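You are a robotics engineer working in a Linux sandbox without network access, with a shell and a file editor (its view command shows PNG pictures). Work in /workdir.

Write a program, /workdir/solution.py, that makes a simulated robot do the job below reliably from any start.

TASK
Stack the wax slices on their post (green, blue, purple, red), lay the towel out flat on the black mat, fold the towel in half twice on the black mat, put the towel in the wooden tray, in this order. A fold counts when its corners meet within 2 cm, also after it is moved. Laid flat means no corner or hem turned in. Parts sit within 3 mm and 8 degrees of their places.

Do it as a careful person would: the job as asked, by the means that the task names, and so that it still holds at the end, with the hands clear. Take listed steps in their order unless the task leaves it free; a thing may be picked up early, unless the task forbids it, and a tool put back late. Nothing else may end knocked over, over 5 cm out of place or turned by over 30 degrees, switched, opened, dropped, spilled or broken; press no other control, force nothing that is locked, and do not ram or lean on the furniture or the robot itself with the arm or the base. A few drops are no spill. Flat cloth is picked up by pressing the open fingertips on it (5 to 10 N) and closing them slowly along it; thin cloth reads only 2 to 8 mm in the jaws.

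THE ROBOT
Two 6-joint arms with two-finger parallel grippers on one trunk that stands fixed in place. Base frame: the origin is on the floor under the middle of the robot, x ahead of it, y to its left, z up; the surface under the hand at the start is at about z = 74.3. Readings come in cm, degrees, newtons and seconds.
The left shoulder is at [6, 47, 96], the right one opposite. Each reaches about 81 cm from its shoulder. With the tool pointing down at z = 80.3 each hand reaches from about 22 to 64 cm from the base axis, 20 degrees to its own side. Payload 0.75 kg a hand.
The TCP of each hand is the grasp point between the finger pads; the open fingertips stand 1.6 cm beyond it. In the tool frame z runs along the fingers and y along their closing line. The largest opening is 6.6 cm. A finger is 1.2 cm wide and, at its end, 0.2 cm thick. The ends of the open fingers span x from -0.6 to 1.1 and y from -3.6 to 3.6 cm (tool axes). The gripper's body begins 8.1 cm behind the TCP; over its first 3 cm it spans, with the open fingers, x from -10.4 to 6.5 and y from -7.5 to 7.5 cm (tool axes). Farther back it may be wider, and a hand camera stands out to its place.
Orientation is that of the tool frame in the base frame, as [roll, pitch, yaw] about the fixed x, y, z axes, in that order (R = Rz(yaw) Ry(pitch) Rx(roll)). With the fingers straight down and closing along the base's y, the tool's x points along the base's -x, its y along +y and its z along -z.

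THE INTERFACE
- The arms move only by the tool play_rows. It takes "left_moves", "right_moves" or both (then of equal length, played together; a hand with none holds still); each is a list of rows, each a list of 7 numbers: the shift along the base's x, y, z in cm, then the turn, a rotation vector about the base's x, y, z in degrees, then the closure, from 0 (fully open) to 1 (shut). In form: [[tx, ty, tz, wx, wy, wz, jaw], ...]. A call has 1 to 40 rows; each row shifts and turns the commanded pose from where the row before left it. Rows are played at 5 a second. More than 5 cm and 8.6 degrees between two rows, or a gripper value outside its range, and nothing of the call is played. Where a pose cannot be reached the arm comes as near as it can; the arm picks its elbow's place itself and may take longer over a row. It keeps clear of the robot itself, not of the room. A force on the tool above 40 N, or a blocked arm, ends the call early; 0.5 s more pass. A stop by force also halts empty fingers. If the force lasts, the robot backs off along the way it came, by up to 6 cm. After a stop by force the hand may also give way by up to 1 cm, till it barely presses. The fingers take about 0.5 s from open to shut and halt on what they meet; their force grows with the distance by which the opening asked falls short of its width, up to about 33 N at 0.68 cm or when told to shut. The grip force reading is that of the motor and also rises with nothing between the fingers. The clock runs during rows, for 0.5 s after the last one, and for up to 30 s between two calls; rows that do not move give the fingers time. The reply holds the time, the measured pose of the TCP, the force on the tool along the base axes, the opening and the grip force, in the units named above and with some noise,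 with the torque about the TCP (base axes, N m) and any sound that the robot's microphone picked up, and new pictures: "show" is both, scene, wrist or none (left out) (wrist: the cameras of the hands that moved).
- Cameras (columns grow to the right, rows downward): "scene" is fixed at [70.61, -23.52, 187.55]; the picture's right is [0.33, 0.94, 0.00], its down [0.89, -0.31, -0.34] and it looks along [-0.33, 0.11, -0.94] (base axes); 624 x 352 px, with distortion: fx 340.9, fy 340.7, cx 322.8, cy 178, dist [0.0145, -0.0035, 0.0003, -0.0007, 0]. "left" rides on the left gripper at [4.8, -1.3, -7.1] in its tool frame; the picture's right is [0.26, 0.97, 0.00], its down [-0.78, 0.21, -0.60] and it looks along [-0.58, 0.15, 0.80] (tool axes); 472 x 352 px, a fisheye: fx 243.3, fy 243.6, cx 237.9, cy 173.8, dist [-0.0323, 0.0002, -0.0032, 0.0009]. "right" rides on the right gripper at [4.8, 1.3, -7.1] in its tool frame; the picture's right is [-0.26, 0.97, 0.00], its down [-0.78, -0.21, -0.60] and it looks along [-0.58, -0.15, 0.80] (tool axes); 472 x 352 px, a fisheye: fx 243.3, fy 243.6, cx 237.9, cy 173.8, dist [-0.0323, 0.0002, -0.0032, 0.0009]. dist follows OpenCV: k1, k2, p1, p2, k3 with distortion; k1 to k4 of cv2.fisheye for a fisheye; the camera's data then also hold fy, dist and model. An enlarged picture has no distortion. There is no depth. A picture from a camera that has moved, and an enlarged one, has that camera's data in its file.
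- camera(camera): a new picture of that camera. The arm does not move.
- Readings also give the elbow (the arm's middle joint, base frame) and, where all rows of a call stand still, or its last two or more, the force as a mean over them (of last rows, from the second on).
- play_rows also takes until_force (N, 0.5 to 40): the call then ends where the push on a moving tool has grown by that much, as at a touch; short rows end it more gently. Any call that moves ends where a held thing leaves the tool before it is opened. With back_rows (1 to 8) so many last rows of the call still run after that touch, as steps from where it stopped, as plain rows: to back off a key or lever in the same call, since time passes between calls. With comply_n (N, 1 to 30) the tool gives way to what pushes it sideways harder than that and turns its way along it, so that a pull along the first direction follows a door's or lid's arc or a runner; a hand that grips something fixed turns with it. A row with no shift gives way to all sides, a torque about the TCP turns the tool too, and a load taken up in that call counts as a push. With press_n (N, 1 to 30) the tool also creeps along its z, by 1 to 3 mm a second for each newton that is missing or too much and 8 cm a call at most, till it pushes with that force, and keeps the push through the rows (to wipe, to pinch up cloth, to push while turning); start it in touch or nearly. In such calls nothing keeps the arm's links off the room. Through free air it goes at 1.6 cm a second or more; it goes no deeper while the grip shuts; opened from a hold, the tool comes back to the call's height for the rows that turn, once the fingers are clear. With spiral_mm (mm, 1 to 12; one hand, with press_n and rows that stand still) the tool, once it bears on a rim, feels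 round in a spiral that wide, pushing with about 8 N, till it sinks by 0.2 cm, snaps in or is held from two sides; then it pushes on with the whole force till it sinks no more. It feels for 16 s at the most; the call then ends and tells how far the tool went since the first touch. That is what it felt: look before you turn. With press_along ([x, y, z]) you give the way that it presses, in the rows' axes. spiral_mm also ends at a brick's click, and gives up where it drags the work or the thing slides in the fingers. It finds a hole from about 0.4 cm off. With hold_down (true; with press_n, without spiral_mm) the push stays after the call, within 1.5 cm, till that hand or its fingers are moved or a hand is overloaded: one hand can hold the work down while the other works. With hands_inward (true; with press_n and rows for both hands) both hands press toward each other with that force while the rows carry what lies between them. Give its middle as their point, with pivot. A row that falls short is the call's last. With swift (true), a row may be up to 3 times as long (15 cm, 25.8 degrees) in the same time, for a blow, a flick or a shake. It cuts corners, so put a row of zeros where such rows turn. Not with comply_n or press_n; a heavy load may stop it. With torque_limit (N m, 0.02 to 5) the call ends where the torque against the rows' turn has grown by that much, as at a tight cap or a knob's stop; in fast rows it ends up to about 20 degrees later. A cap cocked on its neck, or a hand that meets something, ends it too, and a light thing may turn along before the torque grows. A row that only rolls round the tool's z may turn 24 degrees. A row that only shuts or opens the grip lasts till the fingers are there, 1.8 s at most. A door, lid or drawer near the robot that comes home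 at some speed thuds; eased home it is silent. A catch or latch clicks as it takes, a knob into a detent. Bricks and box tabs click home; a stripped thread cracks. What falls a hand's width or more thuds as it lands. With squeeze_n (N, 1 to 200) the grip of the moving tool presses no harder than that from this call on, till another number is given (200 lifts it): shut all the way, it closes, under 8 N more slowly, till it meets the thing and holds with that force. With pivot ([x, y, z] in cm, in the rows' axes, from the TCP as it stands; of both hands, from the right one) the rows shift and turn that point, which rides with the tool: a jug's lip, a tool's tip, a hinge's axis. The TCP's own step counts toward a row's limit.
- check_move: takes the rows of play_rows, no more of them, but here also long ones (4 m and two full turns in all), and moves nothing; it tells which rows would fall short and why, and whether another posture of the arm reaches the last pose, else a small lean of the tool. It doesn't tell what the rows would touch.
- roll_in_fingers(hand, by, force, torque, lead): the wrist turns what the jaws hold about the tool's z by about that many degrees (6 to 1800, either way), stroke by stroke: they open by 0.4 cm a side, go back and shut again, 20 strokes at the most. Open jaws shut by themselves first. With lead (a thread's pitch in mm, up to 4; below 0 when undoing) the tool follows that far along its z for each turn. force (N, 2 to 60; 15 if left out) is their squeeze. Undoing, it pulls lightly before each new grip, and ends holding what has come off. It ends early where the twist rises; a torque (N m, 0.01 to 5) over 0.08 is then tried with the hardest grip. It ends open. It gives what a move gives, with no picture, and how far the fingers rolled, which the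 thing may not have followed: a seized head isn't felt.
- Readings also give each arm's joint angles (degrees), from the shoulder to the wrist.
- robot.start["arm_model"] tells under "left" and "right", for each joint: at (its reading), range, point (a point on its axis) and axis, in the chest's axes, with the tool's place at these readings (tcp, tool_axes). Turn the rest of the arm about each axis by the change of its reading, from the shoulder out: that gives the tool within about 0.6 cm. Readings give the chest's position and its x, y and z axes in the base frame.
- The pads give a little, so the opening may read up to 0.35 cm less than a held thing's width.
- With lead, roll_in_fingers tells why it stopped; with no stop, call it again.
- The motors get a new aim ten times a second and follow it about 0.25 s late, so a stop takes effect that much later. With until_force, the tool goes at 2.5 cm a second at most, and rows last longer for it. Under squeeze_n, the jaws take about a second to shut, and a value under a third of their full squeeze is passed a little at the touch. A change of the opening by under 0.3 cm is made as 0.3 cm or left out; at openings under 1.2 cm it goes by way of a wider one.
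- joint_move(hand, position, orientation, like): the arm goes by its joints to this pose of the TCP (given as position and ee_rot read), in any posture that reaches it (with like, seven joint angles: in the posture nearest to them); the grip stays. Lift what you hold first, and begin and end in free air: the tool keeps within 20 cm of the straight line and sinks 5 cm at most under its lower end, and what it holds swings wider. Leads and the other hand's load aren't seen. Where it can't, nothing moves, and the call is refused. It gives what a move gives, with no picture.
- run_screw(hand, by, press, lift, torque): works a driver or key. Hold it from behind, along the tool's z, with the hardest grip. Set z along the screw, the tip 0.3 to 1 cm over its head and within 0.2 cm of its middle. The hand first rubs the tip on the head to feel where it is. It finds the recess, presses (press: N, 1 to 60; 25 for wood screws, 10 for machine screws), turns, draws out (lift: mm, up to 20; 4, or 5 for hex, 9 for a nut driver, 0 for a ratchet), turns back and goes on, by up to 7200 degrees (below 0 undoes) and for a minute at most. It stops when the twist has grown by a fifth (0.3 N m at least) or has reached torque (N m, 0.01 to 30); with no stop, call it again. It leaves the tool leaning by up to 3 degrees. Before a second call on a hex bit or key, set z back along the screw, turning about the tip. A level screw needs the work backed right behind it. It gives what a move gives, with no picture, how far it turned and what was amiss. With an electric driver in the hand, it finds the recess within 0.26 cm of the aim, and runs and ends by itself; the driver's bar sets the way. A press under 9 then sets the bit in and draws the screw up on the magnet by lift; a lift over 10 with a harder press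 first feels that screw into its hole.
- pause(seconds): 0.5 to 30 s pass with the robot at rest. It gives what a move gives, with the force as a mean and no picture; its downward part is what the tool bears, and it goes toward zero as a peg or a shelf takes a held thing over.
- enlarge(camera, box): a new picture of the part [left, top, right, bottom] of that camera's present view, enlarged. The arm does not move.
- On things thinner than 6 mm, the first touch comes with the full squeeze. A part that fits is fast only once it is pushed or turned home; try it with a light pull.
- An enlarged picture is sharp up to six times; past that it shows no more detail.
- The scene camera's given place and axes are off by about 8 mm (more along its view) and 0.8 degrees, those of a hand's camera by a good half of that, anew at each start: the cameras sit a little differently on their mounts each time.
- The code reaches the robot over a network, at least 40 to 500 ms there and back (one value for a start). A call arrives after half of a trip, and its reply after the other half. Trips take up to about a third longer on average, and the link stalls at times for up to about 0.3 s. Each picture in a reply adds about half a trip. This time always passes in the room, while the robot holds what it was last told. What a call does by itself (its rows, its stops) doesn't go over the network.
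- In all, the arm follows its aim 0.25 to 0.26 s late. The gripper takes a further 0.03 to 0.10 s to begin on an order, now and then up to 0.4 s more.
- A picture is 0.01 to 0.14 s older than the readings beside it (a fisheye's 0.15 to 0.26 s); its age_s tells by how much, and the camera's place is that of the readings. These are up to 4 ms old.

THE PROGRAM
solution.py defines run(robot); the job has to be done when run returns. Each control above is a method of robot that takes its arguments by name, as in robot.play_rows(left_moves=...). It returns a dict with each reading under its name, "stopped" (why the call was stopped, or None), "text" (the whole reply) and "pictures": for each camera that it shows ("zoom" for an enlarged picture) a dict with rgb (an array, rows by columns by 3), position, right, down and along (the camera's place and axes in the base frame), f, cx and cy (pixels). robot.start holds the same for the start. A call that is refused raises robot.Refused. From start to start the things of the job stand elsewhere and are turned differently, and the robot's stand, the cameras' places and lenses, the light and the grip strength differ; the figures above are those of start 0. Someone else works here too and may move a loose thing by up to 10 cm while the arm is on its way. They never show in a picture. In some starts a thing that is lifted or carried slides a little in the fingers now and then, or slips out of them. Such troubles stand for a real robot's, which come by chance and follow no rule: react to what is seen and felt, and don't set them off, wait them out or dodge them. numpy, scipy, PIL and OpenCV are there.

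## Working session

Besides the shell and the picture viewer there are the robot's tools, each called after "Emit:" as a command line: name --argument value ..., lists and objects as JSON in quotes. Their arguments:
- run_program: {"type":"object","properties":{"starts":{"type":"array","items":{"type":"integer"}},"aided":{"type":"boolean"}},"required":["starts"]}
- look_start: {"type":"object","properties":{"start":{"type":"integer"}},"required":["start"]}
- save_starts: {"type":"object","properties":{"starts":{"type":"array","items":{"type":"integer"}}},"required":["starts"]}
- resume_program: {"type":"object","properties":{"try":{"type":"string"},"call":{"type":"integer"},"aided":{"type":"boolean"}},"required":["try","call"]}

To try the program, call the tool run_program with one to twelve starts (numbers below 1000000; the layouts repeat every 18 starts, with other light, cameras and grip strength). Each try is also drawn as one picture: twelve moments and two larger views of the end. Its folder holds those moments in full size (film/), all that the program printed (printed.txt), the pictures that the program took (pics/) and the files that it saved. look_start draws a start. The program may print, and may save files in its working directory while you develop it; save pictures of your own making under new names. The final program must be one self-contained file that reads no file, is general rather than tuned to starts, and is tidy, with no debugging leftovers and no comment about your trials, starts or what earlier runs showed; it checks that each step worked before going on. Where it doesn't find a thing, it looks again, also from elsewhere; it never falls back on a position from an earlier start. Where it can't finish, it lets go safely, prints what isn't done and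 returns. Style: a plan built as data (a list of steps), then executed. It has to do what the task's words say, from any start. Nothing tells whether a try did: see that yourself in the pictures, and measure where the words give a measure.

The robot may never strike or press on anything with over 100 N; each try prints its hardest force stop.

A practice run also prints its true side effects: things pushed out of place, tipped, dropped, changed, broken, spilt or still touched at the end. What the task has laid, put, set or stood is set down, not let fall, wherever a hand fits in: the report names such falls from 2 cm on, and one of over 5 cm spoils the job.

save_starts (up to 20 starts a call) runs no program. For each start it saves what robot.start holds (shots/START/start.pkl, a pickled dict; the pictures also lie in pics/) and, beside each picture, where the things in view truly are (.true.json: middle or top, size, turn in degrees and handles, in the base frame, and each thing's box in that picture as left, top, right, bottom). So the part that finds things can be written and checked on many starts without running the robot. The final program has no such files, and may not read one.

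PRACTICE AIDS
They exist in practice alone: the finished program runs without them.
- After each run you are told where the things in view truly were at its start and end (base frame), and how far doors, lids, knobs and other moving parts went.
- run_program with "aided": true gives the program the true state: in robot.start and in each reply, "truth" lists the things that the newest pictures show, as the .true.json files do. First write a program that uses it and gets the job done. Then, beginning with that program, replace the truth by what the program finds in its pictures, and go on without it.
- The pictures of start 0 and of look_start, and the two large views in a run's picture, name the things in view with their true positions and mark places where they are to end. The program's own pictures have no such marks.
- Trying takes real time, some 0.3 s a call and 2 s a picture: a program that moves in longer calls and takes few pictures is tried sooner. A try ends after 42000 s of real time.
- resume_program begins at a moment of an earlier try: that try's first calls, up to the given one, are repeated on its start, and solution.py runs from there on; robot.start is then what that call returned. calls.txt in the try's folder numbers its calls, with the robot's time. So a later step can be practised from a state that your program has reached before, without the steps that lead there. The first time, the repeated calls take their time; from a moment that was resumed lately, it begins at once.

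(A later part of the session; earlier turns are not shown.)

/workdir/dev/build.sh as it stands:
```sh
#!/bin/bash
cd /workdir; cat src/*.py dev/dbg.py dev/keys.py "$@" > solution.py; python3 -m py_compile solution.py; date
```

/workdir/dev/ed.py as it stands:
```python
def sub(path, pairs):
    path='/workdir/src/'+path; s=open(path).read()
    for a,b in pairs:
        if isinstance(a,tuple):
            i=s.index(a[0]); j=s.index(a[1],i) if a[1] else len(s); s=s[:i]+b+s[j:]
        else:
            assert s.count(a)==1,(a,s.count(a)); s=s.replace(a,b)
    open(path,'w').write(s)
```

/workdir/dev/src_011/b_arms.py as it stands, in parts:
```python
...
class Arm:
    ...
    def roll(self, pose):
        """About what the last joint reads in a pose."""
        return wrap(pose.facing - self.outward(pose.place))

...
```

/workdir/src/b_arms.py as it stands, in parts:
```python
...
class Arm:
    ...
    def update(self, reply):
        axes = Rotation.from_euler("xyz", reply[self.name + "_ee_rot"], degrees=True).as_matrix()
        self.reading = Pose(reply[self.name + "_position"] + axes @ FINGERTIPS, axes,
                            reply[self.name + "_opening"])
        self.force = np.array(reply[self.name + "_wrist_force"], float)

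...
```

```bash
cd /workdir; cat src/c_calib.py src/d_outline.py src/d_tips.py src/g_plan.py
```

```text
# ---------------------------------------------------------------- the mat and the calibration on it

MAT_TOP = 74.3
TABLE_TOP = 74.0
MAT_SIZE = (44.0, 45.0)
TOUCH = 0.3         # how much higher than the surface the fingertips read when they stand on it
FINGER_APEXES = np.array([[0.5, -3.35, 0.0], [0.5, 3.35, 0.0]])     # from FINGERTIPS, jaws open


class Failure(Exception):
    """A step cannot be finished."""


def brightness(rgb):
    return rgb.astype(np.float32).mean(-1)


def find_mat(view):
    """The dark rectangle of the mat's size that has bright table along all its edges, or None."""
    cell, band = 0.5, 1.5
    top = TopView(view, (0, -70), (110, 70), MAT_TOP, cell)
    shade = np.log(brightness(top.rgb) + 10)
    grid = np.stack(np.meshgrid(*[np.arange(-70, 71) * cell] * 2, indexing="ij"), -1)
    best, mat = 0.25, None
    for yaw in range(-42, 45, 3):
        shape = Rectangle((0, 0), MAT_SIZE, yaw)
        away, local = shape.outside(grid), shape.local(grid) / MAT_SIZE
        contrasts = []
        for normal in ([1, 0], [-1, 0], [0, 1], [0, -1]):
            edge = (local @ normal >= np.abs(local).max(-1)) & (np.abs(away) < band)
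            outer, inner = edge & (away > 0), edge & (away <= 0)
            kernel = np.float32(outer / outer.sum() - inner / inner.sum())
            contrasts.append(np.minimum(cv2.filter2D(shade, -1, kernel), 0.8))
        score = (np.mean(contrasts, 0) + np.sort(contrasts, 0)[1]) / 2
        if score.max() > best:
            best, mat = score.max(), Rectangle(top.xy.reshape(-1, 2)[score.argmax()], MAT_SIZE, yaw)
    return mat


def align_with_mat(view, mat, reaches, doubt):
    """The change of a camera's pose that lays the mat's edges onto its picture, or None."""
    grey = brightness(view.rgb)
    spots = np.linspace(0.03, 0.97, 60)[:, None]
    ends = list(zip(mat.corners, np.roll(mat.corners, -1, 0)))
    points = np.array([at_height(p, MAT_TOP) for a, b in ends for p in a + spots * (b - a)])
    along = np.repeat([at_height(unit(b - a), 0) for a, b in ends], len(spots), 0)
    inside = [[at_height(mat.point((x, y)), MAT_TOP) for x in range(-15, 16, 2)] for y in range(-15, 16, 2)]
    black = max(np.percentile(sample(grey, view.project(inside)), 75), 5)
    change = np.zeros(6)
    for reach in reaches:
        now = view.moved(change)
        pixels = now.project(points)
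        normal = (now.project(points + 0.1 * along) - pixels)[:, ::-1] * [-1, 1]
        normal /= np.maximum(np.linalg.norm(normal, axis=1, keepdims=True), 1e-9)
        steps = np.arange(-reach, reach + 0.1, 0.25)

        def shade(offset):
            return sample(grey, pixels[:, None] + (steps + offset)[:, None] * normal[:, None]) / black

        is_edge = (np.abs(shade(-2.5) - 1) < 0.35) & (np.abs(shade(-6) - 1) < 0.35) & (shade(2.5) > 1.45)
        rise = (shade(0.75) - shade(-0.75)) * is_edge
        good = rise.max(1) > 0.15
        found = (pixels + steps[rise.argmax(1), None] * normal)[good]

        def misfit(x):
            return np.r_[((view.moved(x).project(points[good]) - found) * normal[good]).sum(1),
                         0.4 * x / np.repeat(doubt, 3)]

        change = least_squares(misfit, change, loss="cauchy", f_scale=max(reach / 10, 0.4)).x
    fitting = np.flatnonzero(good)[np.abs(misfit(change)[:-6]) < 0.7]
    return change if np.sort(np.bincount(fitting // len(spots), minlength=4))[1] >= 12 else None


def camera_error_from_fingers(view, pose):
    """How far a hand's camera sits off its given place, from the open fingertips seen against the mat."""
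    apexes = pose.place + FINGER_APEXES @ pose.axes.T
    grey = cv2.GaussianBlur(brightness(view.rgb), (0, 0), 0.8)
    window = np.stack(np.meshgrid(np.arange(-40, 40, 0.25), np.arange(-45, 55, 0.25)), -1)
    found = []
    for pixel in view.project(apexes):
        patch = sample(grey, pixel + window)
        blobs, _ = ndimage.label(patch < 0.72 * np.median(patch[:160]))
        from_below = np.bincount(blobs[-20:].ravel(), minlength=2)[1:]
        finger = (pixel + window)[blobs == from_below.argmax() + 1]
        if from_below.max() == 0:
            return None
        found.append(finger[finger[:, 1] <= finger[:, 1].min() + 0.5].mean(0) - [0, 1])
    fit = least_squares(lambda x: (view.project(apexes - pose.axes @ x) - found).ravel(), np.zeros(3))
    return fit.x if np.abs(fit.fun).max() < 1.5 and length(fit.x) < 2.2 else None


def fit_joint_errors(mat, sightings):
    """Sets the arms' joint errors from (arm, reading, pose seen) triples; returns the mat as they see it."""
    arms = list(dict.fromkeys(arm for arm, _, _ in sightings))

    def misfit(x):
        shift, spin, errors = at_height(x, 0), x[2] * UP, x[3:].reshape(-1, 6)
        rows = [x[:3] / [1.5, 1.5, 0.7], (errors / [1.0, 0.7, 1.0, 3.0, 2.0, 2.5]).ravel()]
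        for arm, reading, seen in sightings:
            lever = seen.place - at_height(mat.middle, 0)
            error = seen.change_from(reading) + np.r_[shift + np.cross(np.radians(spin), lever), spin]
            rows.append((arm.jacobian(reading) @ errors[arms.index(arm)] - error) / np.repeat([0.3, 0.6], 3))
        return np.concatenate(rows)

    x = least_squares(misfit, np.zeros(3 + 6 * len(arms)), loss="soft_l1", f_scale=2.0).x
    for arm, errors in zip(arms, x[3:].reshape(-1, 6)):
        arm.joint_errors = errors
    return Rectangle(mat.middle + x[:2], MAT_SIZE, mat.yaw + x[2])


def rest_pose(arm):
    """Beside the table's near edge, out of the scene camera's way."""
    return arm.reaching(arm.shoulder + ([23, 14, 4] if arm.side > 0 else [21, 5, 2]), FULL_OPENING)


def park(rig, arms=None):
    """Takes the hands up and out of the scene camera's way; their jaws stay as they are."""
    rig.follow({arm: [arm.aim.but(place=at_height(arm.aim.place, max(arm.aim.place[2], 89))),
                      rest_pose(arm).but(opening=arm.aim.opening)]
                for arm in arms or rig.arms if length(arm.aim.place - rest_pose(arm).place) > 2}, step=4.5)


def hover(rig, poses, height=8.0):
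    """Brings the hands to rest over their poses, coming from above; tells whether they got there."""
    stopped = rig.follow({arm: [pose.backed(height).but(shift=lift * UP) for lift in (5, 0, 0)]
                          for arm, pose in poses.items()}, step=4.5)
    for arm in poses:
        arm.take_up_lag()
    return not stopped


def calibrate(rig):
    """Finds the mat, and on it the errors of the cameras and the joints."""
    rig.follow({arm: [rest_pose(arm)] for arm in rig.arms})
    scene = rig.look()
    mat = find_mat(scene)
    if mat is None:
        raise Failure("the black mat is not to be seen")
    sightings = []
    for arm in rig.arms:
        out = heading(arm.outward(mat.middle))
        shots = []
        for back, height, lean, swing in ((12, 25, 0, 0), (9, 20, 20, 15), (17, 15, 0, -10), (19, 24, 0, 10)):
            place = at_height(mat.middle - back * out, MAT_TOP + height)
            paths = {other: [rest_pose(other)] for other in rig.arms}
            paths[arm] = [arm.reaching(place, FULL_OPENING, bearing(out) + swing, lean)]
            rig.follow({a: [p[0].but(shift=2 * UP), p[0], p[0], p[0]] for a, p in paths.items()})
            shots.append((rig.look(arm), arm.reading))
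        errors = [e for e in (camera_error_from_fingers(*shot) for shot in shots) if e is not None]
        if errors:
            arm.camera_error = np.median(errors, 0)
        for view, reading in shots:
            view = arm.camera_at(view, reading)
            change = align_with_mat(view, mat, (40, 25, 12, 5, 3), (1.5, 6.0))
            if change is not None:
                view = view.moved(change)
                seen = arm.reading_at(view)
                sightings.append((arm, reading, seen.but(shift=-seen.axes @ arm.camera_error)))
    rig.mat = fit_joint_errors(mat, sightings)
    change = align_with_mat(scene, rig.mat, (12, 5, 3), (0.7, 0.5))
    if change is not None:
        rig.scene_error = change
    return len({arm for arm, _, _ in sightings}) == 2


# ---------------------------------------------------------------- seeing the towel and the tray

TOWEL_LENGTH, TOWEL_WIDTH = 36.0, 28.0
CLOTH_TOP, HEAP_TOP, TUB_RIM = MAT_TOP + 0.4, MAT_TOP + 2.2, TABLE_TOP + 5
TRAY_FLOOR, TRAY_RIM, TRAY_SIZE = 74.5, 76.4, (25.2, 21.2)


def yellowness(rgb):
    """About 0.5 on the towel, 0.3 on wood and 0 on what is grey."""
    red, green, blue = cv2.split(cv2.GaussianBlur(rgb.astype(np.float32), (0, 0), 0.8))
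    return (np.minimum(red, green) - blue) / (np.maximum(red, green) + 4)


def largest_outline(top, mask, side=4.8):
    """The outline, as base x and y, of the largest patch of a top view's mask, or None."""
    mask = cv2.morphologyEx(np.uint8(mask), cv2.MORPH_OPEN, np.ones((3, 3), np.uint8))
    contours, _ = cv2.findContours(mask, cv2.RETR_EXTERNAL, cv2.CHAIN_APPROX_NONE)
    contour = max(contours, key=cv2.contourArea, default=None)
    if contour is None or cv2.contourArea(contour) * top.cell ** 2 < 15:
        return None
    return Outline(top.low + top.cell * contour[:, 0, ::-1], side)


def fit_line(points):
    """Middle, direction and scatter of points along a line."""
    middle = points.mean(0)
    _, spread, (along, _) = np.linalg.svd(points - middle, full_matrices=False)
    return middle, along * math.copysign(1, along @ (points[-1] - points[0])), spread[1] / len(points) ** 0.5


class Corner:
    """A tip of an outline; neatness is near 1 where it is sharp and square, with straight sides."""

    def __init__(self, sides):
        self.place = sides[0][0]
        lines = [fit_line(side[4:]) for side in sides]
        self.edges = [along for _, along, _ in lines]
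        self.inward = unit(sum(self.edges))
        self.angle = math.degrees(math.acos(np.clip(self.edges[0] @ self.edges[1], -1, 1)))
        self.neatness, self.square = 0.0, False
        if 50 < self.angle < 130:
            reach = np.linalg.solve(np.column_stack(self.edges) * [1, -1], lines[1][0] - lines[0][0])
            meeting = lines[0][0] + reach[0] * self.edges[0]
            blunt = np.linalg.norm(np.vstack(sides) - meeting, axis=1).min()
            self.neatness = math.exp(-((self.angle - 87) / 18) ** 2 - (blunt / 0.9) ** 2
                                     - (max(scatter for _, _, scatter in lines) / 0.22) ** 2)
            self.square = blunt < 0.9 and abs(self.angle - 88) < 22
            if blunt < 0.6:
                self.place = meeting


class Outline:
    """A closed outline on a level plane, with its tips and the smallest rectangle round it."""

    STEP = 0.15

    def __init__(self, points, side):
        points = ndimage.gaussian_filter1d(points, 1.0, axis=0, mode="wrap")
        run = np.r_[0, np.cumsum(np.linalg.norm(np.diff(points, axis=0), axis=1))]
        self.points = np.column_stack([np.interp(np.arange(0, run[-1], self.STEP), run, c) for c in points.T])
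        self.area = cv2.contourArea(np.float32(self.points))
        middle, size, yaw = cv2.minAreaRect(np.float32(self.points))
        self.box = Rectangle(middle, sorted(size)[::-1], wrap(yaw + 90 * (size[1] > size[0]), 180))
        ahead, behind = (np.roll(self.points, n, 0) - self.points for n in (-14, 14))
        bend = wrap(np.degrees(np.arctan2(*ahead.T) - np.arctan2(*-behind.T)))
        bend *= np.sign(bend.sum())
        tips = np.flatnonzero((bend > 30) & (bend == ndimage.maximum_filter1d(bend, 31, mode="wrap")))
        steps = np.arange(round(side / self.STEP))
        self.corners = [Corner([self.points.take(i + way * steps, 0, mode="wrap") for way in (-1, 1)]) for i in tips]

    def depth(self, point):
        """How far a point lies inside the outline."""
        return cv2.pointPolygonTest(np.float32(self.points), tuple(map(float, point)), True)

    def corner_like(self, tip, inward, within):
        """The place of the nearest corner to `tip` that points the same way, or None."""
        places = [c.place for c in self.corners if length(c.place - tip) < within and c.inward @ inward > 0.75]
        return min(places, key=lambda place: length(place - tip), default=None)

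    def edge_like(self, spot, inward, within):
        """Where a line through `spot` enters the outline, or None if that is not near the spot."""
        along, across = ((self.points - spot) @ [[inward[0], -inward[1]], [inward[1], inward[0]]]).T
        depths = along[(np.abs(across) < 0.6) & (np.abs(along) < within)]
        return spot + np.percentile(depths, 25) * inward if depths.size else None


def towel_in(view, low, high, z, cell=0.15, side=4.8):
    top = TopView(view, low, high, z, cell)
    return largest_outline(top, (sample(yellowness(view.rgb), top.pixels) > 0.385) & (top.rgb[..., 0] > 70), side)


def find_tray(view, area):
    """The rim of the tray whose middle is within a rectangle, or None; parts of it may be hidden."""
    cell = 0.3
    top = TopView(view, area.corners.min(0) - 18, area.corners.max(0) + 18, TRAY_RIM, cell)
    shade, light = sample(yellowness(view.rgb), top.pixels), brightness(top.rgb)
    wood = np.float32((shade > 0.22) & (light > 60) & ~ndimage.binary_dilation(shade > 0.385, iterations=2))
    table = np.float32((shade < 0.15) & (light > 0.75 * np.percentile(light, 90)))
    grid = np.stack(np.meshgrid(*[np.arange(-64, 65) * cell] * 2, indexing="ij"), -1)
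    best, tray = 0.1, None
    for size, yaw in itertools.product((TRAY_SIZE, TRAY_SIZE[::-1]), np.arange(-45, 45, 1.5)):
        away = Rectangle((0, 0), size, yaw).outside(grid)
        inner, outer = (np.float32(band / band.sum()) for band in ((-2 < away) & (away <= 0), (0 < away) & (away < 2)))
        score = (cv2.filter2D(wood - table, -1, inner) - cv2.filter2D(wood, -1, outer)) * (area.outside(top.xy) < 0)
        if score.max() > best:
            best, tray = score.max(), Rectangle(top.xy.reshape(-1, 2)[score.argmax()], size, yaw)
    return tray


# ---------------------------------------------------------------- measuring how well corners meet

PEEPS = ((11, 0), (6.5, -2.5), (6.5, 2.5), (2.5, 4), (2.5, -4), (-1, 0))    # steps of the camera, in the tool frame


def wedge_scores(top, inward):
    """For each cell, how clearly two edges start there that have lit cloth between them."""
    shade = np.log(np.maximum(top.rgb @ np.float32([0.5, 0.5, -0.8]), 0) + 12)
    slope = np.stack([ndimage.gaussian_filter(shade, 1.0, order) for order in ((1, 0), (0, 1))], -1)
    steep = np.linalg.norm(slope, axis=-1) + 1e-6
    crest = np.minimum(steep / ndimage.maximum_filter(steep, 3) / 0.9, 1) ** 2
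    on_cloth = ndimage.maximum_filter(yellowness(top.rgb), 5) > 0.36
    weight = steep ** 2 / (steep ** 2 + 0.025 ** 2) * crest * on_cloth * ndimage.minimum_filter(top.seen, 9)
    reach = round(0.5 / top.cell)

    def edge(angle, side):
        along, inside = (heading(bearing(inward) + side * (angle - back)) for back in (0, 90))
        ray = np.zeros((2 * reach + 1,) * 2, np.float32)
        np.add.at(ray, tuple(np.round(reach + np.outer(along, np.linspace(2, reach, 40))).astype(int)), 1 / 40)
        fitting = np.float32(weight * np.maximum(slope @ inside / steep, 0) ** 12)
        return cv2.filter2D(fitting, -1, ray - 0.5 * ray[::-1, ::-1])

    left, right = ({angle: edge(angle, side) for angle in range(-10, 111, 8)} for side in (1, -1))
    return np.max([np.minimum(left[a], right[b]) for a in left for b in right if 40 < a + b < 135], 0)


def rays_to_wedges(view, spot, inward):
    """The camera's place, and directions and scores of all that looks like a layer's corner near a spot."""
    top = TopView(view, spot - 4.5, spot + 4.5, CLOTH_TOP + 0.6, 0.04)
    scores = wedge_scores(top, inward)
    peaks = (scores >= min(0.35, scores.max())) & (scores == ndimage.maximum_filter(scores, 9))
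    best = np.argsort(-scores[peaks])[:16]
    return view.position, view.rays(top.pixels[peaks][best]), scores[peaks][best]


def crossings(sightings):
    """The places at which rays from several pictures meet; each ray is used once."""
    places = []
    for (p, first, _), (q, second, _) in itertools.combinations(sightings, 2):
        for a, b in itertools.product(first, second):
            s, t = np.linalg.lstsq(np.column_stack([a, -b]), q - p, rcond=None)[0]
            places.append((p + s * a + q + t * b) / 2)
    places = np.reshape([place for place in places if MAT_TOP - 1.8 < place[2] < MAT_TOP + 5.7], (-1, 3))
    votes = [scores * np.exp(-(np.linalg.norm(np.cross((places - p)[:, None], rays), axis=-1) / 0.17) ** 2)
             for p, rays, scores in sightings]
    found = []
    while (support := sum(vote.max(1) for vote in votes)).max(initial=0) > 2.4:
        best = support.argmax()
        found.append(places[best, :2])
        for vote in votes:
            vote[:, vote[best].argmax()] *= vote[best].max() < 0.1
    return found


class Bunch:
    """Corners of the towel that lie on one another: their places, and the outline and its tip there."""

    def __init__(self, view, spot, inward):
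        self.outline = towel_in(view, spot - 13, spot + 13, CLOTH_TOP + 0.3, 0.1)
        if self.outline is None:
            raise Failure("the corners of the towel are not to be seen")
        self.inward, self.tip = inward, min(self.outline.points, key=lambda point: point @ inward)
        self.places = [self.tip]

    @property
    def middle(self):
        return (np.min(self.places, 0) + np.max(self.places, 0)) / 2

    @property
    def gap(self):
        return max(length(a - b) for a in self.places for b in self.places)

    def add_covered(self, earlier):
        """Adds those of the corners seen earlier that now lie hidden under the others."""
        self.places += [place for place in earlier if (place - self.tip) @ self.inward > 0
                        and min(length(place - seen) for seen in self.places) > 0.6]


def look_at_corners(rig, spots):
    """For each arm and its (spot, inward), the bunch of corners there, from close pictures taken at several places."""
    def go_over(shift):
        rig.follow({arm: [pose.but(shift=pose.axes[:, :2] @ shift)] * 3 for arm, pose in poses.items()}, step=4.5)

    def over(arm, spot, inward):
        return arm.viewing(at_height(spot + inward, CLOTH_TOP), 22, bearing(inward) - arm.outward(spot))

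    poses = {arm: over(arm, *spots[arm]) for arm in spots}
    go_over((3, 0))
    bunches = {arm: Bunch(rig.look(arm), *spots[arm]) for arm in spots}
    poses = {arm: over(arm, bunch.tip, bunch.inward) for arm, bunch in bunches.items()}
    sightings = {arm: [] for arm in spots}
    for peep in PEEPS:
        go_over(peep)
        for arm, bunch in bunches.items():
            spot = bunch.tip + bunch.inward
            view = rig.look(arm, at=box_round(at_height(spot, CLOTH_TOP), 3, 1.5))
            sightings[arm].append(rays_to_wedges(view, spot, bunch.inward))
    for arm, bunch in bunches.items():
        bunch.places = crossings(sightings[arm]) or bunch.places
        print("BUNCH", arm.name, bunch.tip, bunch.inward, np.round(bunch.places, 2).tolist())
    park(rig, list(spots))
    return bunches


# ---------------------------------------------------------------- the plan

def survey(rig):
    """Finds the things that the hands have to keep clear of."""
    look_for_tray(rig)
    look_for_post(rig)
    heap = look_for_heap(rig).box
    rig.tub_rim = Rectangle(heap.middle, heap.size + 2.2, heap.yaw).border(TUB_RIM)
    return True


# `do` and `check` tell whether they worked, `release` frees the hands if not. A step that `builds_on`
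# the one before is tried again only while the check of that one still holds; else the plan goes back.
Step = namedtuple("Step", "name do check release tries builds_on", defaults=[False])

PLAN = [
    Step("find the black mat", calibrate, lambda rig: rig.mat is not None, let_go, 2),
    Step("find the tray, the post and the towel", survey, lambda rig: rig.post is not None, let_go, 2),
    *[Step(f"stack the {wax.colour} slice", partial(stack, wax=wax), partial(is_stacked, wax=wax), put_slice_aside, 6)
      for wax in SLICES],
    Step("lay the towel out flat", lay_flat, lies_flat, let_go, 12),
    Step("fold the towel once", first_fold, is_folded_once, let_go, 16, True),
    Step("fold the towel again", second_fold, is_folded_twice, let_go, 12, True),
    Step("put the towel in the tray", put_in_tray, is_in_tray, let_go, 6, True),
]


def attempt(rig, *actions):
    """Whether all the actions work, one after the other."""
    try:
        return all(action(rig) for action in actions)
    except (Failure, rig.robot.Refused) as trouble:
        print(trouble)
        return False


def execute(rig, plan):
    """Works through a plan; returns the steps that are left undone."""
    index, tries = 0, [step.tries for step in plan]
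    while index < len(plan) and tries[index]:
        step = plan[index]
        tries[index] -= 1
        if attempt(rig, step.do, step.check):
            index += 1
            continue
        attempt(rig, step.release)
        while plan[index].builds_on and not attempt(rig, plan[index - 1].check):
            index -= 1
    return plan[index:]


def run(robot):
    rig = Rig(robot)
    undone = execute(rig, PLAN)
    attempt(rig, park)
    print("Not done: " + ", ".join(step.name for step in undone) if undone else "All steps are done.")
```

```bash
cd /workdir; cat dev/e12.py dev/e15.py dev/mock.py dev/dbg.py; head -c 600 dev/keys.py
```

```text
# the whole plan, with the true offsets logged after each step, and inspection pictures
def corners(): return np.array(TRUTH['towel']['own_corners'])
ABCD=[0,1,2,3]
def inspect(rig,spots):
    for swing,lean,d in ((-28,20,30),(28,20,30)):
        rig.follow({a:[a.viewing(at_height(p,75.3),d,swing,lean)]*3 for a,p in spots.items()},step=4.5)
        for a,p in spots.items(): rig.look(a,at=box_round(at_height(p,74.3),6,2.7))
def told(step):
    def do(rig):
        print('STEP',step.name); ok=step.do(rig); print('DID',step.name,ok); return ok
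    def check(rig):
        ok=step.check(rig); print('CHECK',step.name,ok)
        if 'slice' in step.name and 'rings' in TRUTH:
            p=np.array(TRUTH['stepped ring post']['centre'])-[0,0,4.72]; print('RINGS',[np.array(o['centre'])-p for o in TRUTH['rings']],p)
        if 'towel' not in TRUTH: return ok
        c=corners()
        if 'flat' in step.name and ok:
            o=np.argsort(c[:,0]); A,D=sorted(o[:2],key=lambda j:-c[j,1]); B,C=sorted(o[2:],key=lambda j:-c[j,1]); ABCD[:]=A,B,C,D; print('ABCD',*ABCD); print('LAID',c[ABCD].tolist(),TRUTH['towel'].get('lies_open'))
        if step.name.startswith(('fold','put')):
            A,B,C,D=c[ABCD]
            print('OFFSETS',step.name.replace(' ','_'),'B-A',B-A,'C-D',C-D,'D-A',D-A,'max %.1f'%max(length((p-q)[:2]) for p in c for q in c))
            if ok and INSPECT: inspect(rig,{rig.left:A,rig.right:D} if 'once' in step.name else {(rig.left if A[1]>0 else rig.right):A}); park(rig)
        return ok
    return step._replace(do=do,check=check)
INSPECT=True
PLAN=[told(s) for s in PLAN]
_run=run
def run(robot): _run(Spy(robot))
# cloth cycles only, with tracked releases; use after e12.py
import sys
INSPECT=False
RIG=[]
def track(what):
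    rig=RIG[0]; names=[sys._getframe(i).f_code.co_name for i in range(2,6)]
    if {'first_fold','second_fold'}&set(names):
        rig.robot.camera(camera='scene'); print('TRACK',what,corners()[ABCD].tolist(),[a.pose.place.round(2).tolist() for a in rig.arms])
_lower=lower
def lower(rig,poses):
    RIG[:]=[rig,True]; _lower(rig,poses); track('down')
_lifted=lifted
def lifted(pose):
    if RIG[1]: RIG[1]=False; track('open')
    return _lifted(pose)
def anew(rig): rig.layings=0; return True
PLAN=PLAN[:2]+([Step('anew',anew,lambda rig:True,let_go,1)]+PLAN[-4:])*4
_attempt=attempt
def attempt(rig,*a):
    return time.time()-_t0<6000 and _attempt(rig,*a)
# kinematic dry run of solution.py: checks code paths, row limits and reach
import sys,os,pickle,json,numpy as np,cv2
os.makedirs('/tmp/mock',exist_ok=True); os.chdir('/tmp/mock'); sys.path.insert(0,'/workdir')
import solution as S
from scipy.spatial.transform import Rotation as R
class Robot:
    class Refused(Exception): pass
    def __init__(s,n):
        s.start=pickle.load(open(f'/workdir/shots/{n}/start.pkl','rb')); s.T=json.load(open(f'/workdir/shots/{n}/pics/000_scene.true.json'))['things']
        s.start['truth']=s.T; s.r=dict(s.start); s.mat=S.Rectangle([o for o in s.T if o['name']=='black mat'][0]['top'],(44,45),0); s.state=0; s.n=n; s.told=set()
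        s.arms={a:S.Arm(a,s.start) for a in ('left','right')}
    def towel(s):
        n=s.mat.middle[0]-22;y=np.clip(-10,s.mat.middle[1]-2.2,s.mat.middle[1]+2.2); Q=lambda x,dy,a,b:S.Rectangle((n+x,y+dy),(a,b),0).corners
        return [S.Rectangle(s.mat.middle+[10,38],(19,19),5).corners,[[n+10,y-12],[n+16,y-10],[n+22,y+15],[n+9,y-5]],[[n+28,y-20],[n+28,y+20],[n+7,y+5]],Q(16,0,28,35.5),Q(9,0,14,35.5),Q(9,-8,14,35.5),Q(9,0,14,18)][min(s.state,6)]
    def play_rows(s,**k):
        s.r['stopped']=None
        for i in range(40):
            for a,row in [(a,k[a+'_moves'][i]) for a in ('left','right') if len(k.get(a+'_moves',[]))>i]:
                assert np.linalg.norm(row[:3])<=5*(3 if k.get('swift') else 1) and np.linalg.norm(row[3:6])<=8.6*(3 if k.get('swift') else 1),row
                if k.get('until_force')==6 and np.linalg.norm(np.subtract(s.r['left_position'],s.r['right_position']))>33: s.r['stopped']='touch'; break
                s.r[a+'_position']=np.add(s.r[a+'_position'],row[:3]); s.r[a+'_ee_rot']=(R.from_rotvec(row[3:6],degrees=True)*R.from_euler('xyz',s.r[a+'_ee_rot'],degrees=True)).as_euler('xyz',degrees=True)
                o=max(6.6*(1-row[6]),.4)
                if o==.4<s.r[a+'_opening'] and (a=='right' or s.state==0): s.state+=1
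                if o>.4==s.r[a+'_opening'] and s.state==5: s.state+=1
                s.r[a+'_opening']=o; A=s.arms[a]; A.update(s.r); p=A.reading
                if (A.spare_reach(p)<0 or abs(S.wrap(p.facing-A.outward(p.place)))>168) and (s.state,a) not in s.told: s.told.add((s.state,a)); print('REACH',s.n,s.state,a,p.place,round(p.facing),round(A.spare_reach(p),1))
        s.r['time_s']=round(s.r['time_s']+.8+.2*len(k.get('left_moves') or k['right_moves']),1)
        return dict(s.r)
    def camera(s,camera,box=None):
        p=dict(s.start['pictures'][camera])
        if camera!='scene':
            A=s.arms[camera]; v=A.camera_at(S.View(p),A.reading); p.update(position=v.position,right=v.axes[:,0],down=v.axes[:,1],along=v.axes[:,2])
        if box:
            h,w=p['rgb'].shape[:2]; z=min(w/(box[2]-box[0]),h/(box[3]-box[1])); p.update(f=p['f']*z,fy=p['f']*z,cx=w/2+z*(p['cx']-(box[0]+box[2])/2),cy=h/2+z*(p['cy']-(box[1]+box[3])/2))
        v=S.View(p); im=np.full_like(p['rgb'],150); t=[o for o in s.T if 'tray' in o['name']][0]
        for P,c,z in ((s.mat.corners,(50,50,50),74.3),(S.Rectangle(t['top'],(25,21),t['yaw']+90).corners,(180,140,88),76.4),(s.towel(),(200,160,55),74.7)):
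            cv2.fillPoly(im,[np.int32(v.project([S.at_height(q,z) for q in P])*16)],c,cv2.LINE_AA,4)
        c=np.array([S.at_height(q,74.6) for q in s.towel()]); c=c[[0,0,3,3]] if s.state>3 else c
        p['rgb']=im; return dict(pictures={'zoom' if box else camera:p},truth=[dict(name="towel",own_corners=c.round(1).tolist())])
    enlarge=camera
for n in map(int,sys.argv[1:]):
    r=Robot(n)
    def cal(rig): rig.mat=r.mat; rig.follow({a:[S.rest_pose(a)] for a in rig.arms}); return True
    S.calibrate=cal; S.run(r); print(n,'done',r.state,r.r['time_s'])


import time, builtins, pickle
np.set_printoptions(precision=2, suppress=True, linewidth=200)
_log=open('log.txt','w'); _t0=time.time(); _rec=open('rec.pkl','wb'); _n=[0]; TRUTH={}
def print(*a,**k):
    builtins.print(*a,**k,file=_log,flush=True)
class Spy:
    def __init__(s,robot): s._r=robot; s.start=robot.start; s.Refused=robot.Refused; s.calls=0; s.note(robot.start)
    def note(s,r):
        rings=[o for o in r.get('truth') or [] if 'slice' in o['name']]
        if rings: TRUTH['rings']=rings
        for o in r.get('truth') or []: TRUTH[o['name']]=o
    def __getattr__(s,name):
        def call(**k):
            r=getattr(s._r,name)(**k); s.calls+=1; s.note(r); return r
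        return call
_play=Rig.play
def play(self,commands,**o):
    before={a.name:(a.command.__dict__,a.reading.__dict__) for a in commands}
    s=_play(self,commands,**o); r=self.reply
    extra=[l for l in r['text'].split('\n') if not l.startswith(('left_','right_','chest','time_s','left joints','right joints','stops so far'))]
    for a,p in commands.items():
        print(f"  #{self.robot.calls} t={r['time_s']} rt={time.time()-_t0:.0f} {a.name[0]} n={len(p)} at {a.pose.place} f={a.pose.facing:.0f} l={math.degrees(math.acos(min(1,-a.pose.axes[2,2]))):.0f} err {a.reading.change_from(p[-1])} F {a.force} op {a.reading.opening} gf {r[a.name+'_gripper_force']}",o or '',extra or '')
        pickle.dump(dict(kind='move',arm=a.name,before=before[a.name],cmds=[q.__dict__ for q in p],read=a.reading.__dict__,opts=o,stopped=s['stopped'],force=a.force,q=r[a.name+'_joint angles']),_rec)
    save_state(self)
    return s
_st=open('state.pkl','wb')
def save_state(rig):
    if not _st.tell():
        s=dict(rig.robot.start); s['pictures']={k:dict(p,rgb=np.zeros(np.shape(p['rgb']),np.uint8)) for k,p in s['pictures'].items()}; pickle.dump(s,_st)
    m=getattr(rig,'mat',None)
    pickle.dump(dict(call=rig.robot.calls,scene_error=rig.scene_error,mat=m and (m.middle,m.yaw),extra=getattr(rig,'extra',None),
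        arms={a.name:dict(joint_errors=a.joint_errors,camera_error=a.camera_error,command=a.command.__dict__) for a in rig.arms}),_st); _st.flush()
Rig.play=play
_look=Rig.look
def look(self,arm=None,at=None):
    v=_look(self,arm,at); _n[0]+=1
    d=dict(v.__dict__); d['rgb']=cv2.imencode('.png',v.rgb[...,::-1])[1]
    t=TRUTH.get('towel',{})
    print(f"  #{self.robot.calls} view {_n[0]}",arm.name if arm else 'scene',t.get('own_corners',''),t.get('lies_open',''),t.get('top_z',''))
    import inspect
    pickle.dump(dict(kind='view',n=_n[0],arm=arm and arm.name,view=d,pose=arm and arm.pose.__dict__,truth=copy.deepcopy(TRUTH),by=[f.function for f in inspect.stack(0)[1:4]]),_rec); _rec.flush()
    return v
Rig.look=look

KEYS={3: [72.68, 6.81, 186.36], 8: [53.11, -9.88, 191.68], 5: [70.25, -8.72, 191.34], 17: [66.33, 10.28, 190.46], 9: [47.03, -22.7, 194.85], 2: [61.46, 19.45, 192.19], 11: [63.34, -16.46, 193.34], 13: [29.78, -3.14, 195.43], 6: [9.45, 20.78, 186.25], 14: [75.6, -10.71, 186.87], 7: [43.03, -17.59, 199.75], 0: [70.61, -23.52, 187.55], 10: [60.6, -12.03, 190.9], 15: [76.7, -10.87, 189.35], 12: [51.52, -3.46, 190.41], 16: [72.47, -18.41, 185.35], 4: [67.86, -2.03, 191.82], 1: [52.81, -13.32, 194.13]}
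def which(view):
    return min(KEYS,key=lambda k:length(view.position-KEYS[k]))
```

```bash
cd /workdir/dev; ./build.sh dev/e12.py; timeout 550 python3 -W ignore mock.py 1 2>&1 | tail -20; grep -v '^  #' /tmp/mock/log.txt | cut -c1-220 | tail -60
```

```text
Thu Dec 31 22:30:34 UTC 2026
1 done 0 157.4
STEP find the black mat
DID find the black mat True
CHECK find the black mat True
STEP find the tray, the post and the towel
TRAY [ 48.57 -40.79] [25.2 21.2] -9.0
DID find the tray, the post and the towel True
CHECK find the tray, the post and the towel True
STEP stack the green slice
the post is not to be made out
STEP stack the green slice
the post is not to be made out
STEP stack the green slice
the post is not to be made out
STEP stack the green slice
the post is not to be made out
STEP stack the green slice
the post is not to be made out
STEP stack the green slice
the post is not to be made out
Not done: stack the green slice, stack the blue slice, stack the purple slice, stack the red slice, lay the towel out flat, fold the towel once, fold the towel again, put the towel in the tray
```

```bash
cd /workdir/dev; cat noring.py; ./build.sh dev/e12.py dev/noring.py; timeout 570 python3 -W ignore mock.py 1 2>&1 | tail -20; grep -v '^  #' /tmp/mock/log.txt | cut -c1-220 | head -90
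```

```text
PLAN=PLAN[:4]
def find_post(v,a): return at_height(a.middle+[-5,-8],74)
def find_slice(v,w,a,level=74): return at_height(a.middle+[0,SLICES.index(w)],74)
def fit_slice(v,w,r): return r
def fit_post(v,r): return r
def holds_slice(a): return a.command.opening==0
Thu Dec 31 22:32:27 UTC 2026
1 done 1 205.2
STEP find the black mat
DID find the black mat True
CHECK find the black mat True
STEP find the tray, the post and the towel
TRAY [ 48.57 -40.79] [25.2 21.2] -9.0
DID find the tray, the post and the towel True
CHECK find the tray, the post and the towel True
STEP stack the green slice
SEAT green [42.07 23.71 74.  ] None
PRE green 2.4 [47.07 31.71 74.  ] [47.08 31.7  76.7 ]
PRE green 1.0 [47.07 31.71 74.  ] [47.08 31.7  75.3 ]
PRE green 0 [47.07 31.71 74.  ] [47.08 31.7  74.3 ]
SEE green [42.08 23.7  87.2 ] [42.07 23.71 74.  ] [ 0.  -0.  13.2]
SEE green [42.08 23.7  84.6 ] [42.07 23.71 74.  ] [ 0.   -0.01 10.6 ]
DOWN green 8.4 [ 0.   -0.01  8.4 ]
DOWN green 6.2 [ 0.   -0.01  6.2 ]
DOWN green 4.0 [ 0.   -0.01  4.  ]
DOWN green 1.8 [ 0.   -0.01  1.8 ]
DID stack the green slice True
SEAT green [42.07 23.71 74.  ] None
CHECK stack the green slice False
RINGS [array([-1.9 , 24.2 ,  0.62]), array([-6.6 , 10.6 ,  0.62]), array([-4.7 , 18.3 ,  0.62]), array([ 2.  , 13.8 ,  0.62])] [40.6  28.2  73.98]
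STEP stack the green slice
SEAT green [42.07 23.71 74.  ] None
PRE green 2.4 [47.07 31.71 74.  ] [47.08 31.7  76.7 ]
PRE green 1.0 [47.07 31.71 74.  ] [47.08 31.7  75.3 ]
PRE green 0 [47.07 31.71 74.  ] [47.08 31.7  74.3 ]
SEE green [42.08 23.7  87.2 ] [42.07 23.71 74.  ] [ 0.  -0.  13.2]
SEE green [42.08 23.7  84.6 ] [42.07 23.71 74.  ] [ 0.   -0.01 10.6 ]
DOWN green 8.4 [ 0.   -0.01  8.4 ]
DOWN green 6.2 [ 0.   -0.01  6.2 ]
DOWN green 4.0 [ 0.   -0.01  4.  ]
DOWN green 1.8 [ 0.   -0.01  1.8 ]
DID stack the green slice True
SEAT green [42.07 23.71 74.  ] None
CHECK stack the green slice False
RINGS [array([-1.9 , 24.2 ,  0.62]), array([-6.6 , 10.6 ,  0.62]), array([-4.7 , 18.3 ,  0.62]), array([ 2.  , 13.8 ,  0.62])] [40.6  28.2  73.98]
STEP stack the green slice
SEAT green [42.07 23.71 74.  ] None
PRE green 2.4 [47.07 31.71 74.  ] [47.08 31.7  76.7 ]
PRE green 1.0 [47.07 31.71 74.  ] [47.08 31.7  75.3 ]
PRE green 0 [47.07 31.71 74.  ] [47.08 31.7  74.3 ]
SEE green [42.08 23.7  87.2 ] [42.07 23.71 74.  ] [ 0.  -0.  13.2]
SEE green [42.08 23.7  84.6 ] [42.07 23.71 74.  ] [ 0.   -0.01 10.6 ]
DOWN green 8.4 [ 0.   -0.01  8.4 ]
DOWN green 6.2 [ 0.   -0.01  6.2 ]
DOWN green 4.0 [ 0.   -0.01  4.  ]
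DOWN green 1.8 [ 0.   -0.01  1.8 ]
DID stack the green slice True
SEAT green [42.07 23.71 74.  ] None
CHECK stack the green slice False
RINGS [array([-1.9 , 24.2 ,  0.62]), array([-6.6 , 10.6 ,  0.62]), array([-4.7 , 18.3 ,  0.62]), array([ 2.  , 13.8 ,  0.62])] [40.6  28.2  73.98]
STEP stack the green slice
SEAT green [42.07 23.71 74.  ] None
PRE green 2.4 [47.07 31.71 74.  ] [47.08 31.7  76.7 ]
PRE green 1.0 [47.07 31.71 74.  ] [47.08 31.7  75.3 ]
PRE green 0 [47.07 31.71 74.  ] [47.08 31.7  74.3 ]
SEE green [42.08 23.7  87.2 ] [42.07 23.71 74.  ] [ 0.  -0.  13.2]
SEE green [42.08 23.7  84.6 ] [42.07 23.71 74.  ] [ 0.   -0.01 10.6 ]
DOWN green 8.4 [ 0.   -0.01  8.4 ]
DOWN green 6.2 [ 0.   -0.01  6.2 ]
DOWN green 4.0 [ 0.   -0.01  4.  ]
DOWN green 1.8 [ 0.   -0.01  1.8 ]
DID stack the green slice True
SEAT green [42.07 23.71 74.  ] None
CHECK stack the green slice False
RINGS [array([-1.9 , 24.2 ,  0.62]), array([-6.6 , 10.6 ,  0.62]), array([-4.7 , 18.3 ,  0.62]), array([ 2.  , 13.8 ,  0.62])] [40.6  28.2  73.98]
STEP stack the green slice
SEAT green [42.07 23.71 74.  ] None
PRE green 2.4 [47.07 31.71 74.  ] [47.08 31.7  76.7 ]
PRE green 1.0 [47.07 31.71 74.  ] [47.08 31.7  75.3 ]
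PRE green 0 [47.07 31.71 74.  ] [47.08 31.7  74.3 ]
SEE green [42.08 23.7  87.2 ] [42.07 23.71 74.  ] [ 0.  -0.  13.2]
SEE green [42.08 23.7  84.6 ] [42.07 23.71 74.  ] [ 0.   -0.01 10.6 ]
DOWN green 8.4 [ 0.   -0.01  8.4 ]
DOWN green 6.2 [ 0.   -0.01  6.2 ]
DOWN green 4.0 [ 0.   -0.01  4.  ]
DOWN green 1.8 [ 0.   -0.01  1.8 ]
DID stack the green slice True
SEAT green [42.07 23.71 74.  ] None
CHECK stack the green slice False
RINGS [array([-1.9 , 24.2 ,  0.62]), array([-6.6 , 10.6 ,  0.62]), array([-4.7 , 18.3 ,  0.62]), array([ 2.  , 13.8 ,  0.62])] [40.6  28.2  73.98]
STEP stack the green slice
SEAT green [42.07 23.71 74.  ] None
PRE green 2.4 [47.07 31.71 74.  ] [47.08 31.7  76.7 ]
PRE green 1.0 [47.07 31.71 74.  ] [47.08 31.7  75.3 ]
PRE green 0 [47.07 31.71 74.  ] [47.08 31.7  74.3 ]
SEE green [42.08 23.7  87.2 ] [42.07 23.71 74.  ] [ 0.  -0.  13.2]
SEE green [42.08 23.7  84.6 ] [42.07 23.71 74.  ] [ 0.   -0.01 10.6 ]
DOWN green 8.4 [ 0.   -0.01  8.4 ]
```

```bash
cd /workdir/dev; echo 'PLAN=PLAN[:2]+[s._replace(tries=2) for s in PLAN[-4:]]; INSPECT=False' > clothonly.py; ./build.sh dev/e12.py dev/clothonly.py; timeout 570 python3 -W ignore mock.py 1 2>&1 | tail -20; grep -v '^  #' /tmp/mock/log.txt | cut -c1-180 | head -70
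```

```text
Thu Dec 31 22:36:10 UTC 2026
1 done 13 611.2
STEP find the black mat
DID find the black mat True
CHECK find the black mat True
STEP find the tray, the post and the towel
TRAY [ 48.57 -40.79] [25.2 21.2] -9.0
DID find the tray, the post and the towel True
CHECK find the tray, the post and the towel True
STEP lay the towel out flat
CORRECT right [ 42.24 -14.52] [ 41.35 -15.27]
HOLD 0 right [1.52 2.47] [0.53 0.85] 0.4
PULL 32.27384233976978 35.18967453900173
TAUT 35.18967453900173
FLAT? [39.25 20.69] -90 416 [(60.0, -22.1, False), (60.0, 17.4, False), (39.2, 2.4, True)]
CORRECT left [39.25  2.35] [38.54  3.15]
CORRECT right [ 60.04 -22.07] [ 57.95 -21.98]
HOLD 0 left [ 2.88 -0.37] [ 0.99 -0.12] 0.4
HOLD 0 right [-0.63  2.83] [-0.  1.] 0.4
PULL 26.374445170390864 35.167710408692926
TAUT 35.167710408692926
FLAT? [35.39 28.02] -90 983 [(34.4, -20.3, True), (62.3, -20.1, True), (62.1, 15.1, True), (34.2, 15.0, True)]
DID lay the towel out flat True
FLAT? [35.39 28.02] -90 983 [(34.4, -20.3, True), (62.3, -20.1, True), (62.1, 15.1, True), (34.2, 15.0, True)]
CHECK lay the towel out flat True
ABCD 3 2 1 0
LAID [[33.5, 15.6, 74.6], [61.5, 15.6, 74.6], [61.5, -20.0, 74.6], [33.5, -20.0, 74.6]] None
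STEP fold the towel once
CORRECT left [62.12 15.11] [63.49 15.01]
CORRECT right [ 62.27 -20.14] [ 62.38 -18.36]
HOLD 0 left [-2.05 -2.06] [-0.71 -0.71] 0.4
HOLD 0 right [-2.05  2.06] [-0.71  0.71] 0.4
TARGET [34.22 14.96] None
TARGET [ 34.37 -20.29] None
DID fold the towel once True
FOLDED? (36.0, 14.0) [35.39 14.14] -90 493 4
BUNCH left [33.18 15.69] [ 0.71 -0.7 ] [[32.88, 16.18]]
BUNCH right [ 33.01 -20.1 ] [0.7  0.71] [[32.78, -20.63]]
GAP left 2.3 [[34.82, 14.96]]
GAP right 2.22 [[34.97, -20.29]]
CHECK fold the towel once False
OFFSETS fold_the_towel_once B-A [  6.6 -17.7   3.5] C-D [  5.7 -15.8   1.3] D-A [-15.7  -5.8   3.6] max 25.3
FLAT? [35.39 14.14] -90 493 [(34.4, -20.3, True), (48.5, -20.1, True), (48.2, 15.1, True), (34.2, 15.0, True)]
CHECK lay the towel out flat False
STEP lay the towel out flat
FLAT? [35.39 14.14] -90 493 [(34.4, -20.3, True), (48.5, -20.1, True), (48.2, 15.1, True), (34.2, 15.0, True)]
CORRECT left [34.22  6.99] [33.84  8.62]
HOLD 0 left [ 1.82 -2.27] [ 0.44 -0.9 ] 0.4
PULL 30.30078603767379 35.17605744368507
TAUT 35.17605744368507
FLAT? [18.  14.1] -90 253 [(34.2, -11.6, True), (48.3, -11.4, True), (48.1, 6.4, True), (34.2, 6.4, True)]
CORRECT left [34.22  6.41] [33.86  7.85]
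HOLD 0 left [ 1.77 -2.31] [ 0.42 -0.91] 0.4
PULL 29.715598809173123 34.925324278411914
TAUT 34.925324278411914
FLAT? [18.  14.1] -90 253 [(34.2, -11.6, True), (48.3, -11.4, True), (48.1, 6.4, True), (34.2, 6.4, True)]
CORRECT left [34.22  6.41] [33.86  7.85]
HOLD 0 left [ 1.77 -2.31] [ 0.42 -0.91] 0.4
PULL 29.715598809173148 34.92532427841193
TAUT 34.92532427841193
FLAT? [18.  14.1] -90 253 [(34.2, -11.6, True), (48.3, -11.4, True), (48.1, 6.4, True), (34.2, 6.4, True)]
CORRECT left [34.22  6.41] [33.86  7.85]
HOLD 0 left [ 1.77 -2.31] [ 0.42 -0.91] 0.4
PULL 29.715598809173112 34.925324278411914
TAUT 34.925324278411914
FLAT? [18.  14.1] -90 253 [(34.2, -11.6, True), (48.3, -11.4, True), (48.1, 6.4, True), (34.2, 6.4, True)]
CORRECT left [34.22  6.41] [33.86  7.85]
HOLD 0 left [ 1.77 -2.31] [ 0.42 -0.91] 0.4
PULL 29.71559880917313 34.925324278411914
TAUT 34.925324278411914
FLAT? [18.  14.1] -90 253 [(34.2, -11.6, True), (48.3, -11.4, True), (48.1, 6.4, True), (34.2, 6.4, True)]
CORRECT left [34.22  6.41] [33.86  7.85]
```

```bash
cd /workdir/dev; python3 - <<'E'
from ed import sub
s=open('mock.py').read()
s=s.replace("            cv2.fillPoly(im,","            P=np.array(P,float); P=[a+t*(b-a) for a,b in zip(P,np.roll(P,-1,0)) for t in np.arange(30)/30]\n            cv2.fillPoly(im,")
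s=s.replace("p.update(f=p['f']*z,fy=p['f']*z,","p.update(f=p['f']*z,fy=p['f']*z,")
open('mock.py','w').write(s)
E
timeout 570 python3 -W ignore mock.py 1 2>&1 | tail -20; grep -v '^  #' /tmp/mock/log.txt | cut -c1-180 | sed -n 24,70p
```

```text
1 done 8 329.2
ABCD 3 2 1 0
LAID [[33.5, 15.6, 74.6], [61.5, 15.6, 74.6], [61.5, -20.0, 74.6], [33.5, -20.0, 74.6]] None
STEP fold the towel once
CORRECT left [61.42 15.28] [61.35 15.52]
CORRECT right [ 61.2  -19.94] [ 61.36 -20.02]
HOLD 0 left [-2.11 -1.99] [-0.73 -0.69] 0.4
HOLD 0 right [-2.02  2.08] [-0.7   0.72] 0.4
TARGET [33.37 15.31] [33.53 15.47]
TARGET [ 33.49 -19.94] [ 33.35 -20.02]
DID fold the towel once True
FOLDED? (36.0, 14.0) [35.32 14.18] -90 493 4
BUNCH left [33.41 15.56] [ 0.71 -0.7 ] [[33.4, 15.51]]
BUNCH right [ 33.33 -19.98] [0.7  0.71] [[33.41, -20.0]]
GAP left 0.0 [[33.53, 15.47]]
GAP right 0.0 [[33.35, -20.02]]
CHECK fold the towel once True
OFFSETS fold_the_towel_once B-A [  6.6 -17.7   3.5] C-D [  5.7 -15.8   1.3] D-A [-15.7  -5.8   3.6] max 25.3
STEP fold the towel again
CORRECT right [ 40.41 -20.12] [ 40.41 -20.04]
HOLD 0 right [-0.   2.8] [-0.  1.] 0.4
DRAG 12
BUNCH left [33.25  7.44] [ 0.71 -0.7 ] [[33.38, 7.51]]
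TARGET [40.38  7.56] [40.38  7.48]
SLANT [33.38  7.51] [ 33.41 -20.  ] [-0.  1.] [2.77]
DID fold the towel again True
FOLDED? (18.0, 14.0) [18.   14.23] -90 251 4
BUNCH left [33.35  6.85] [ 0.71 -0.71] [[33.39, 6.75]]
GAP left 0.0 [[33.38, 7.51]]
CHECK fold the towel again True
OFFSETS fold_the_towel_again B-A [  6.6 -17.7   3.5] C-D [  5.7 -15.8   1.3] D-A [-15.7  -5.8   3.6] max 25.3
STEP put the towel in the tray
TRAY [ 47.44 -40.99] [25.2 21.2] -10.5
CORRECT right [ 40.4  -11.24] [ 40.4  -11.32]
HOLD 0 right [0.01 4.  ] [0. 1.] 0.4
DID put the towel in the tray True
TRAY [ 47.44 -40.99] [25.2 21.2] -10.5
CHECK put the towel in the tray False
OFFSETS put_the_towel_in_the_tray B-A [0. 0. 0.] C-D [0. 0. 0.] D-A [  0. -18.   0.] max 18.0
FOLDED? (18.0, 14.0) [18.   14.23] -90 251 4
BUNCH left [33.35  6.85] [ 0.71 -0.71] [[33.39, 6.75]]
GAP left 0.0 [[33.38, 7.51]]
CHECK fold the towel again True
OFFSETS fold_the_towel_again B-A [  6.6 -17.7   3.5] C-D [  5.7 -15.8   1.3] D-A [-15.7  -5.8   3.6] max 25.3
STEP put the towel in the tray
TRAY [ 47.44 -40.99] [25.2 21.2] -10.5
CORRECT right [ 40.4  -11.24] [ 40.4  -11.32]
HOLD 0 right [0.01 4.  ] [0. 1.] 0.4
```

```bash
cd /workdir/dev; ./build.sh dev/e12.py dev/e15.py
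```

```text
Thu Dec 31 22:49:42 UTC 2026
```

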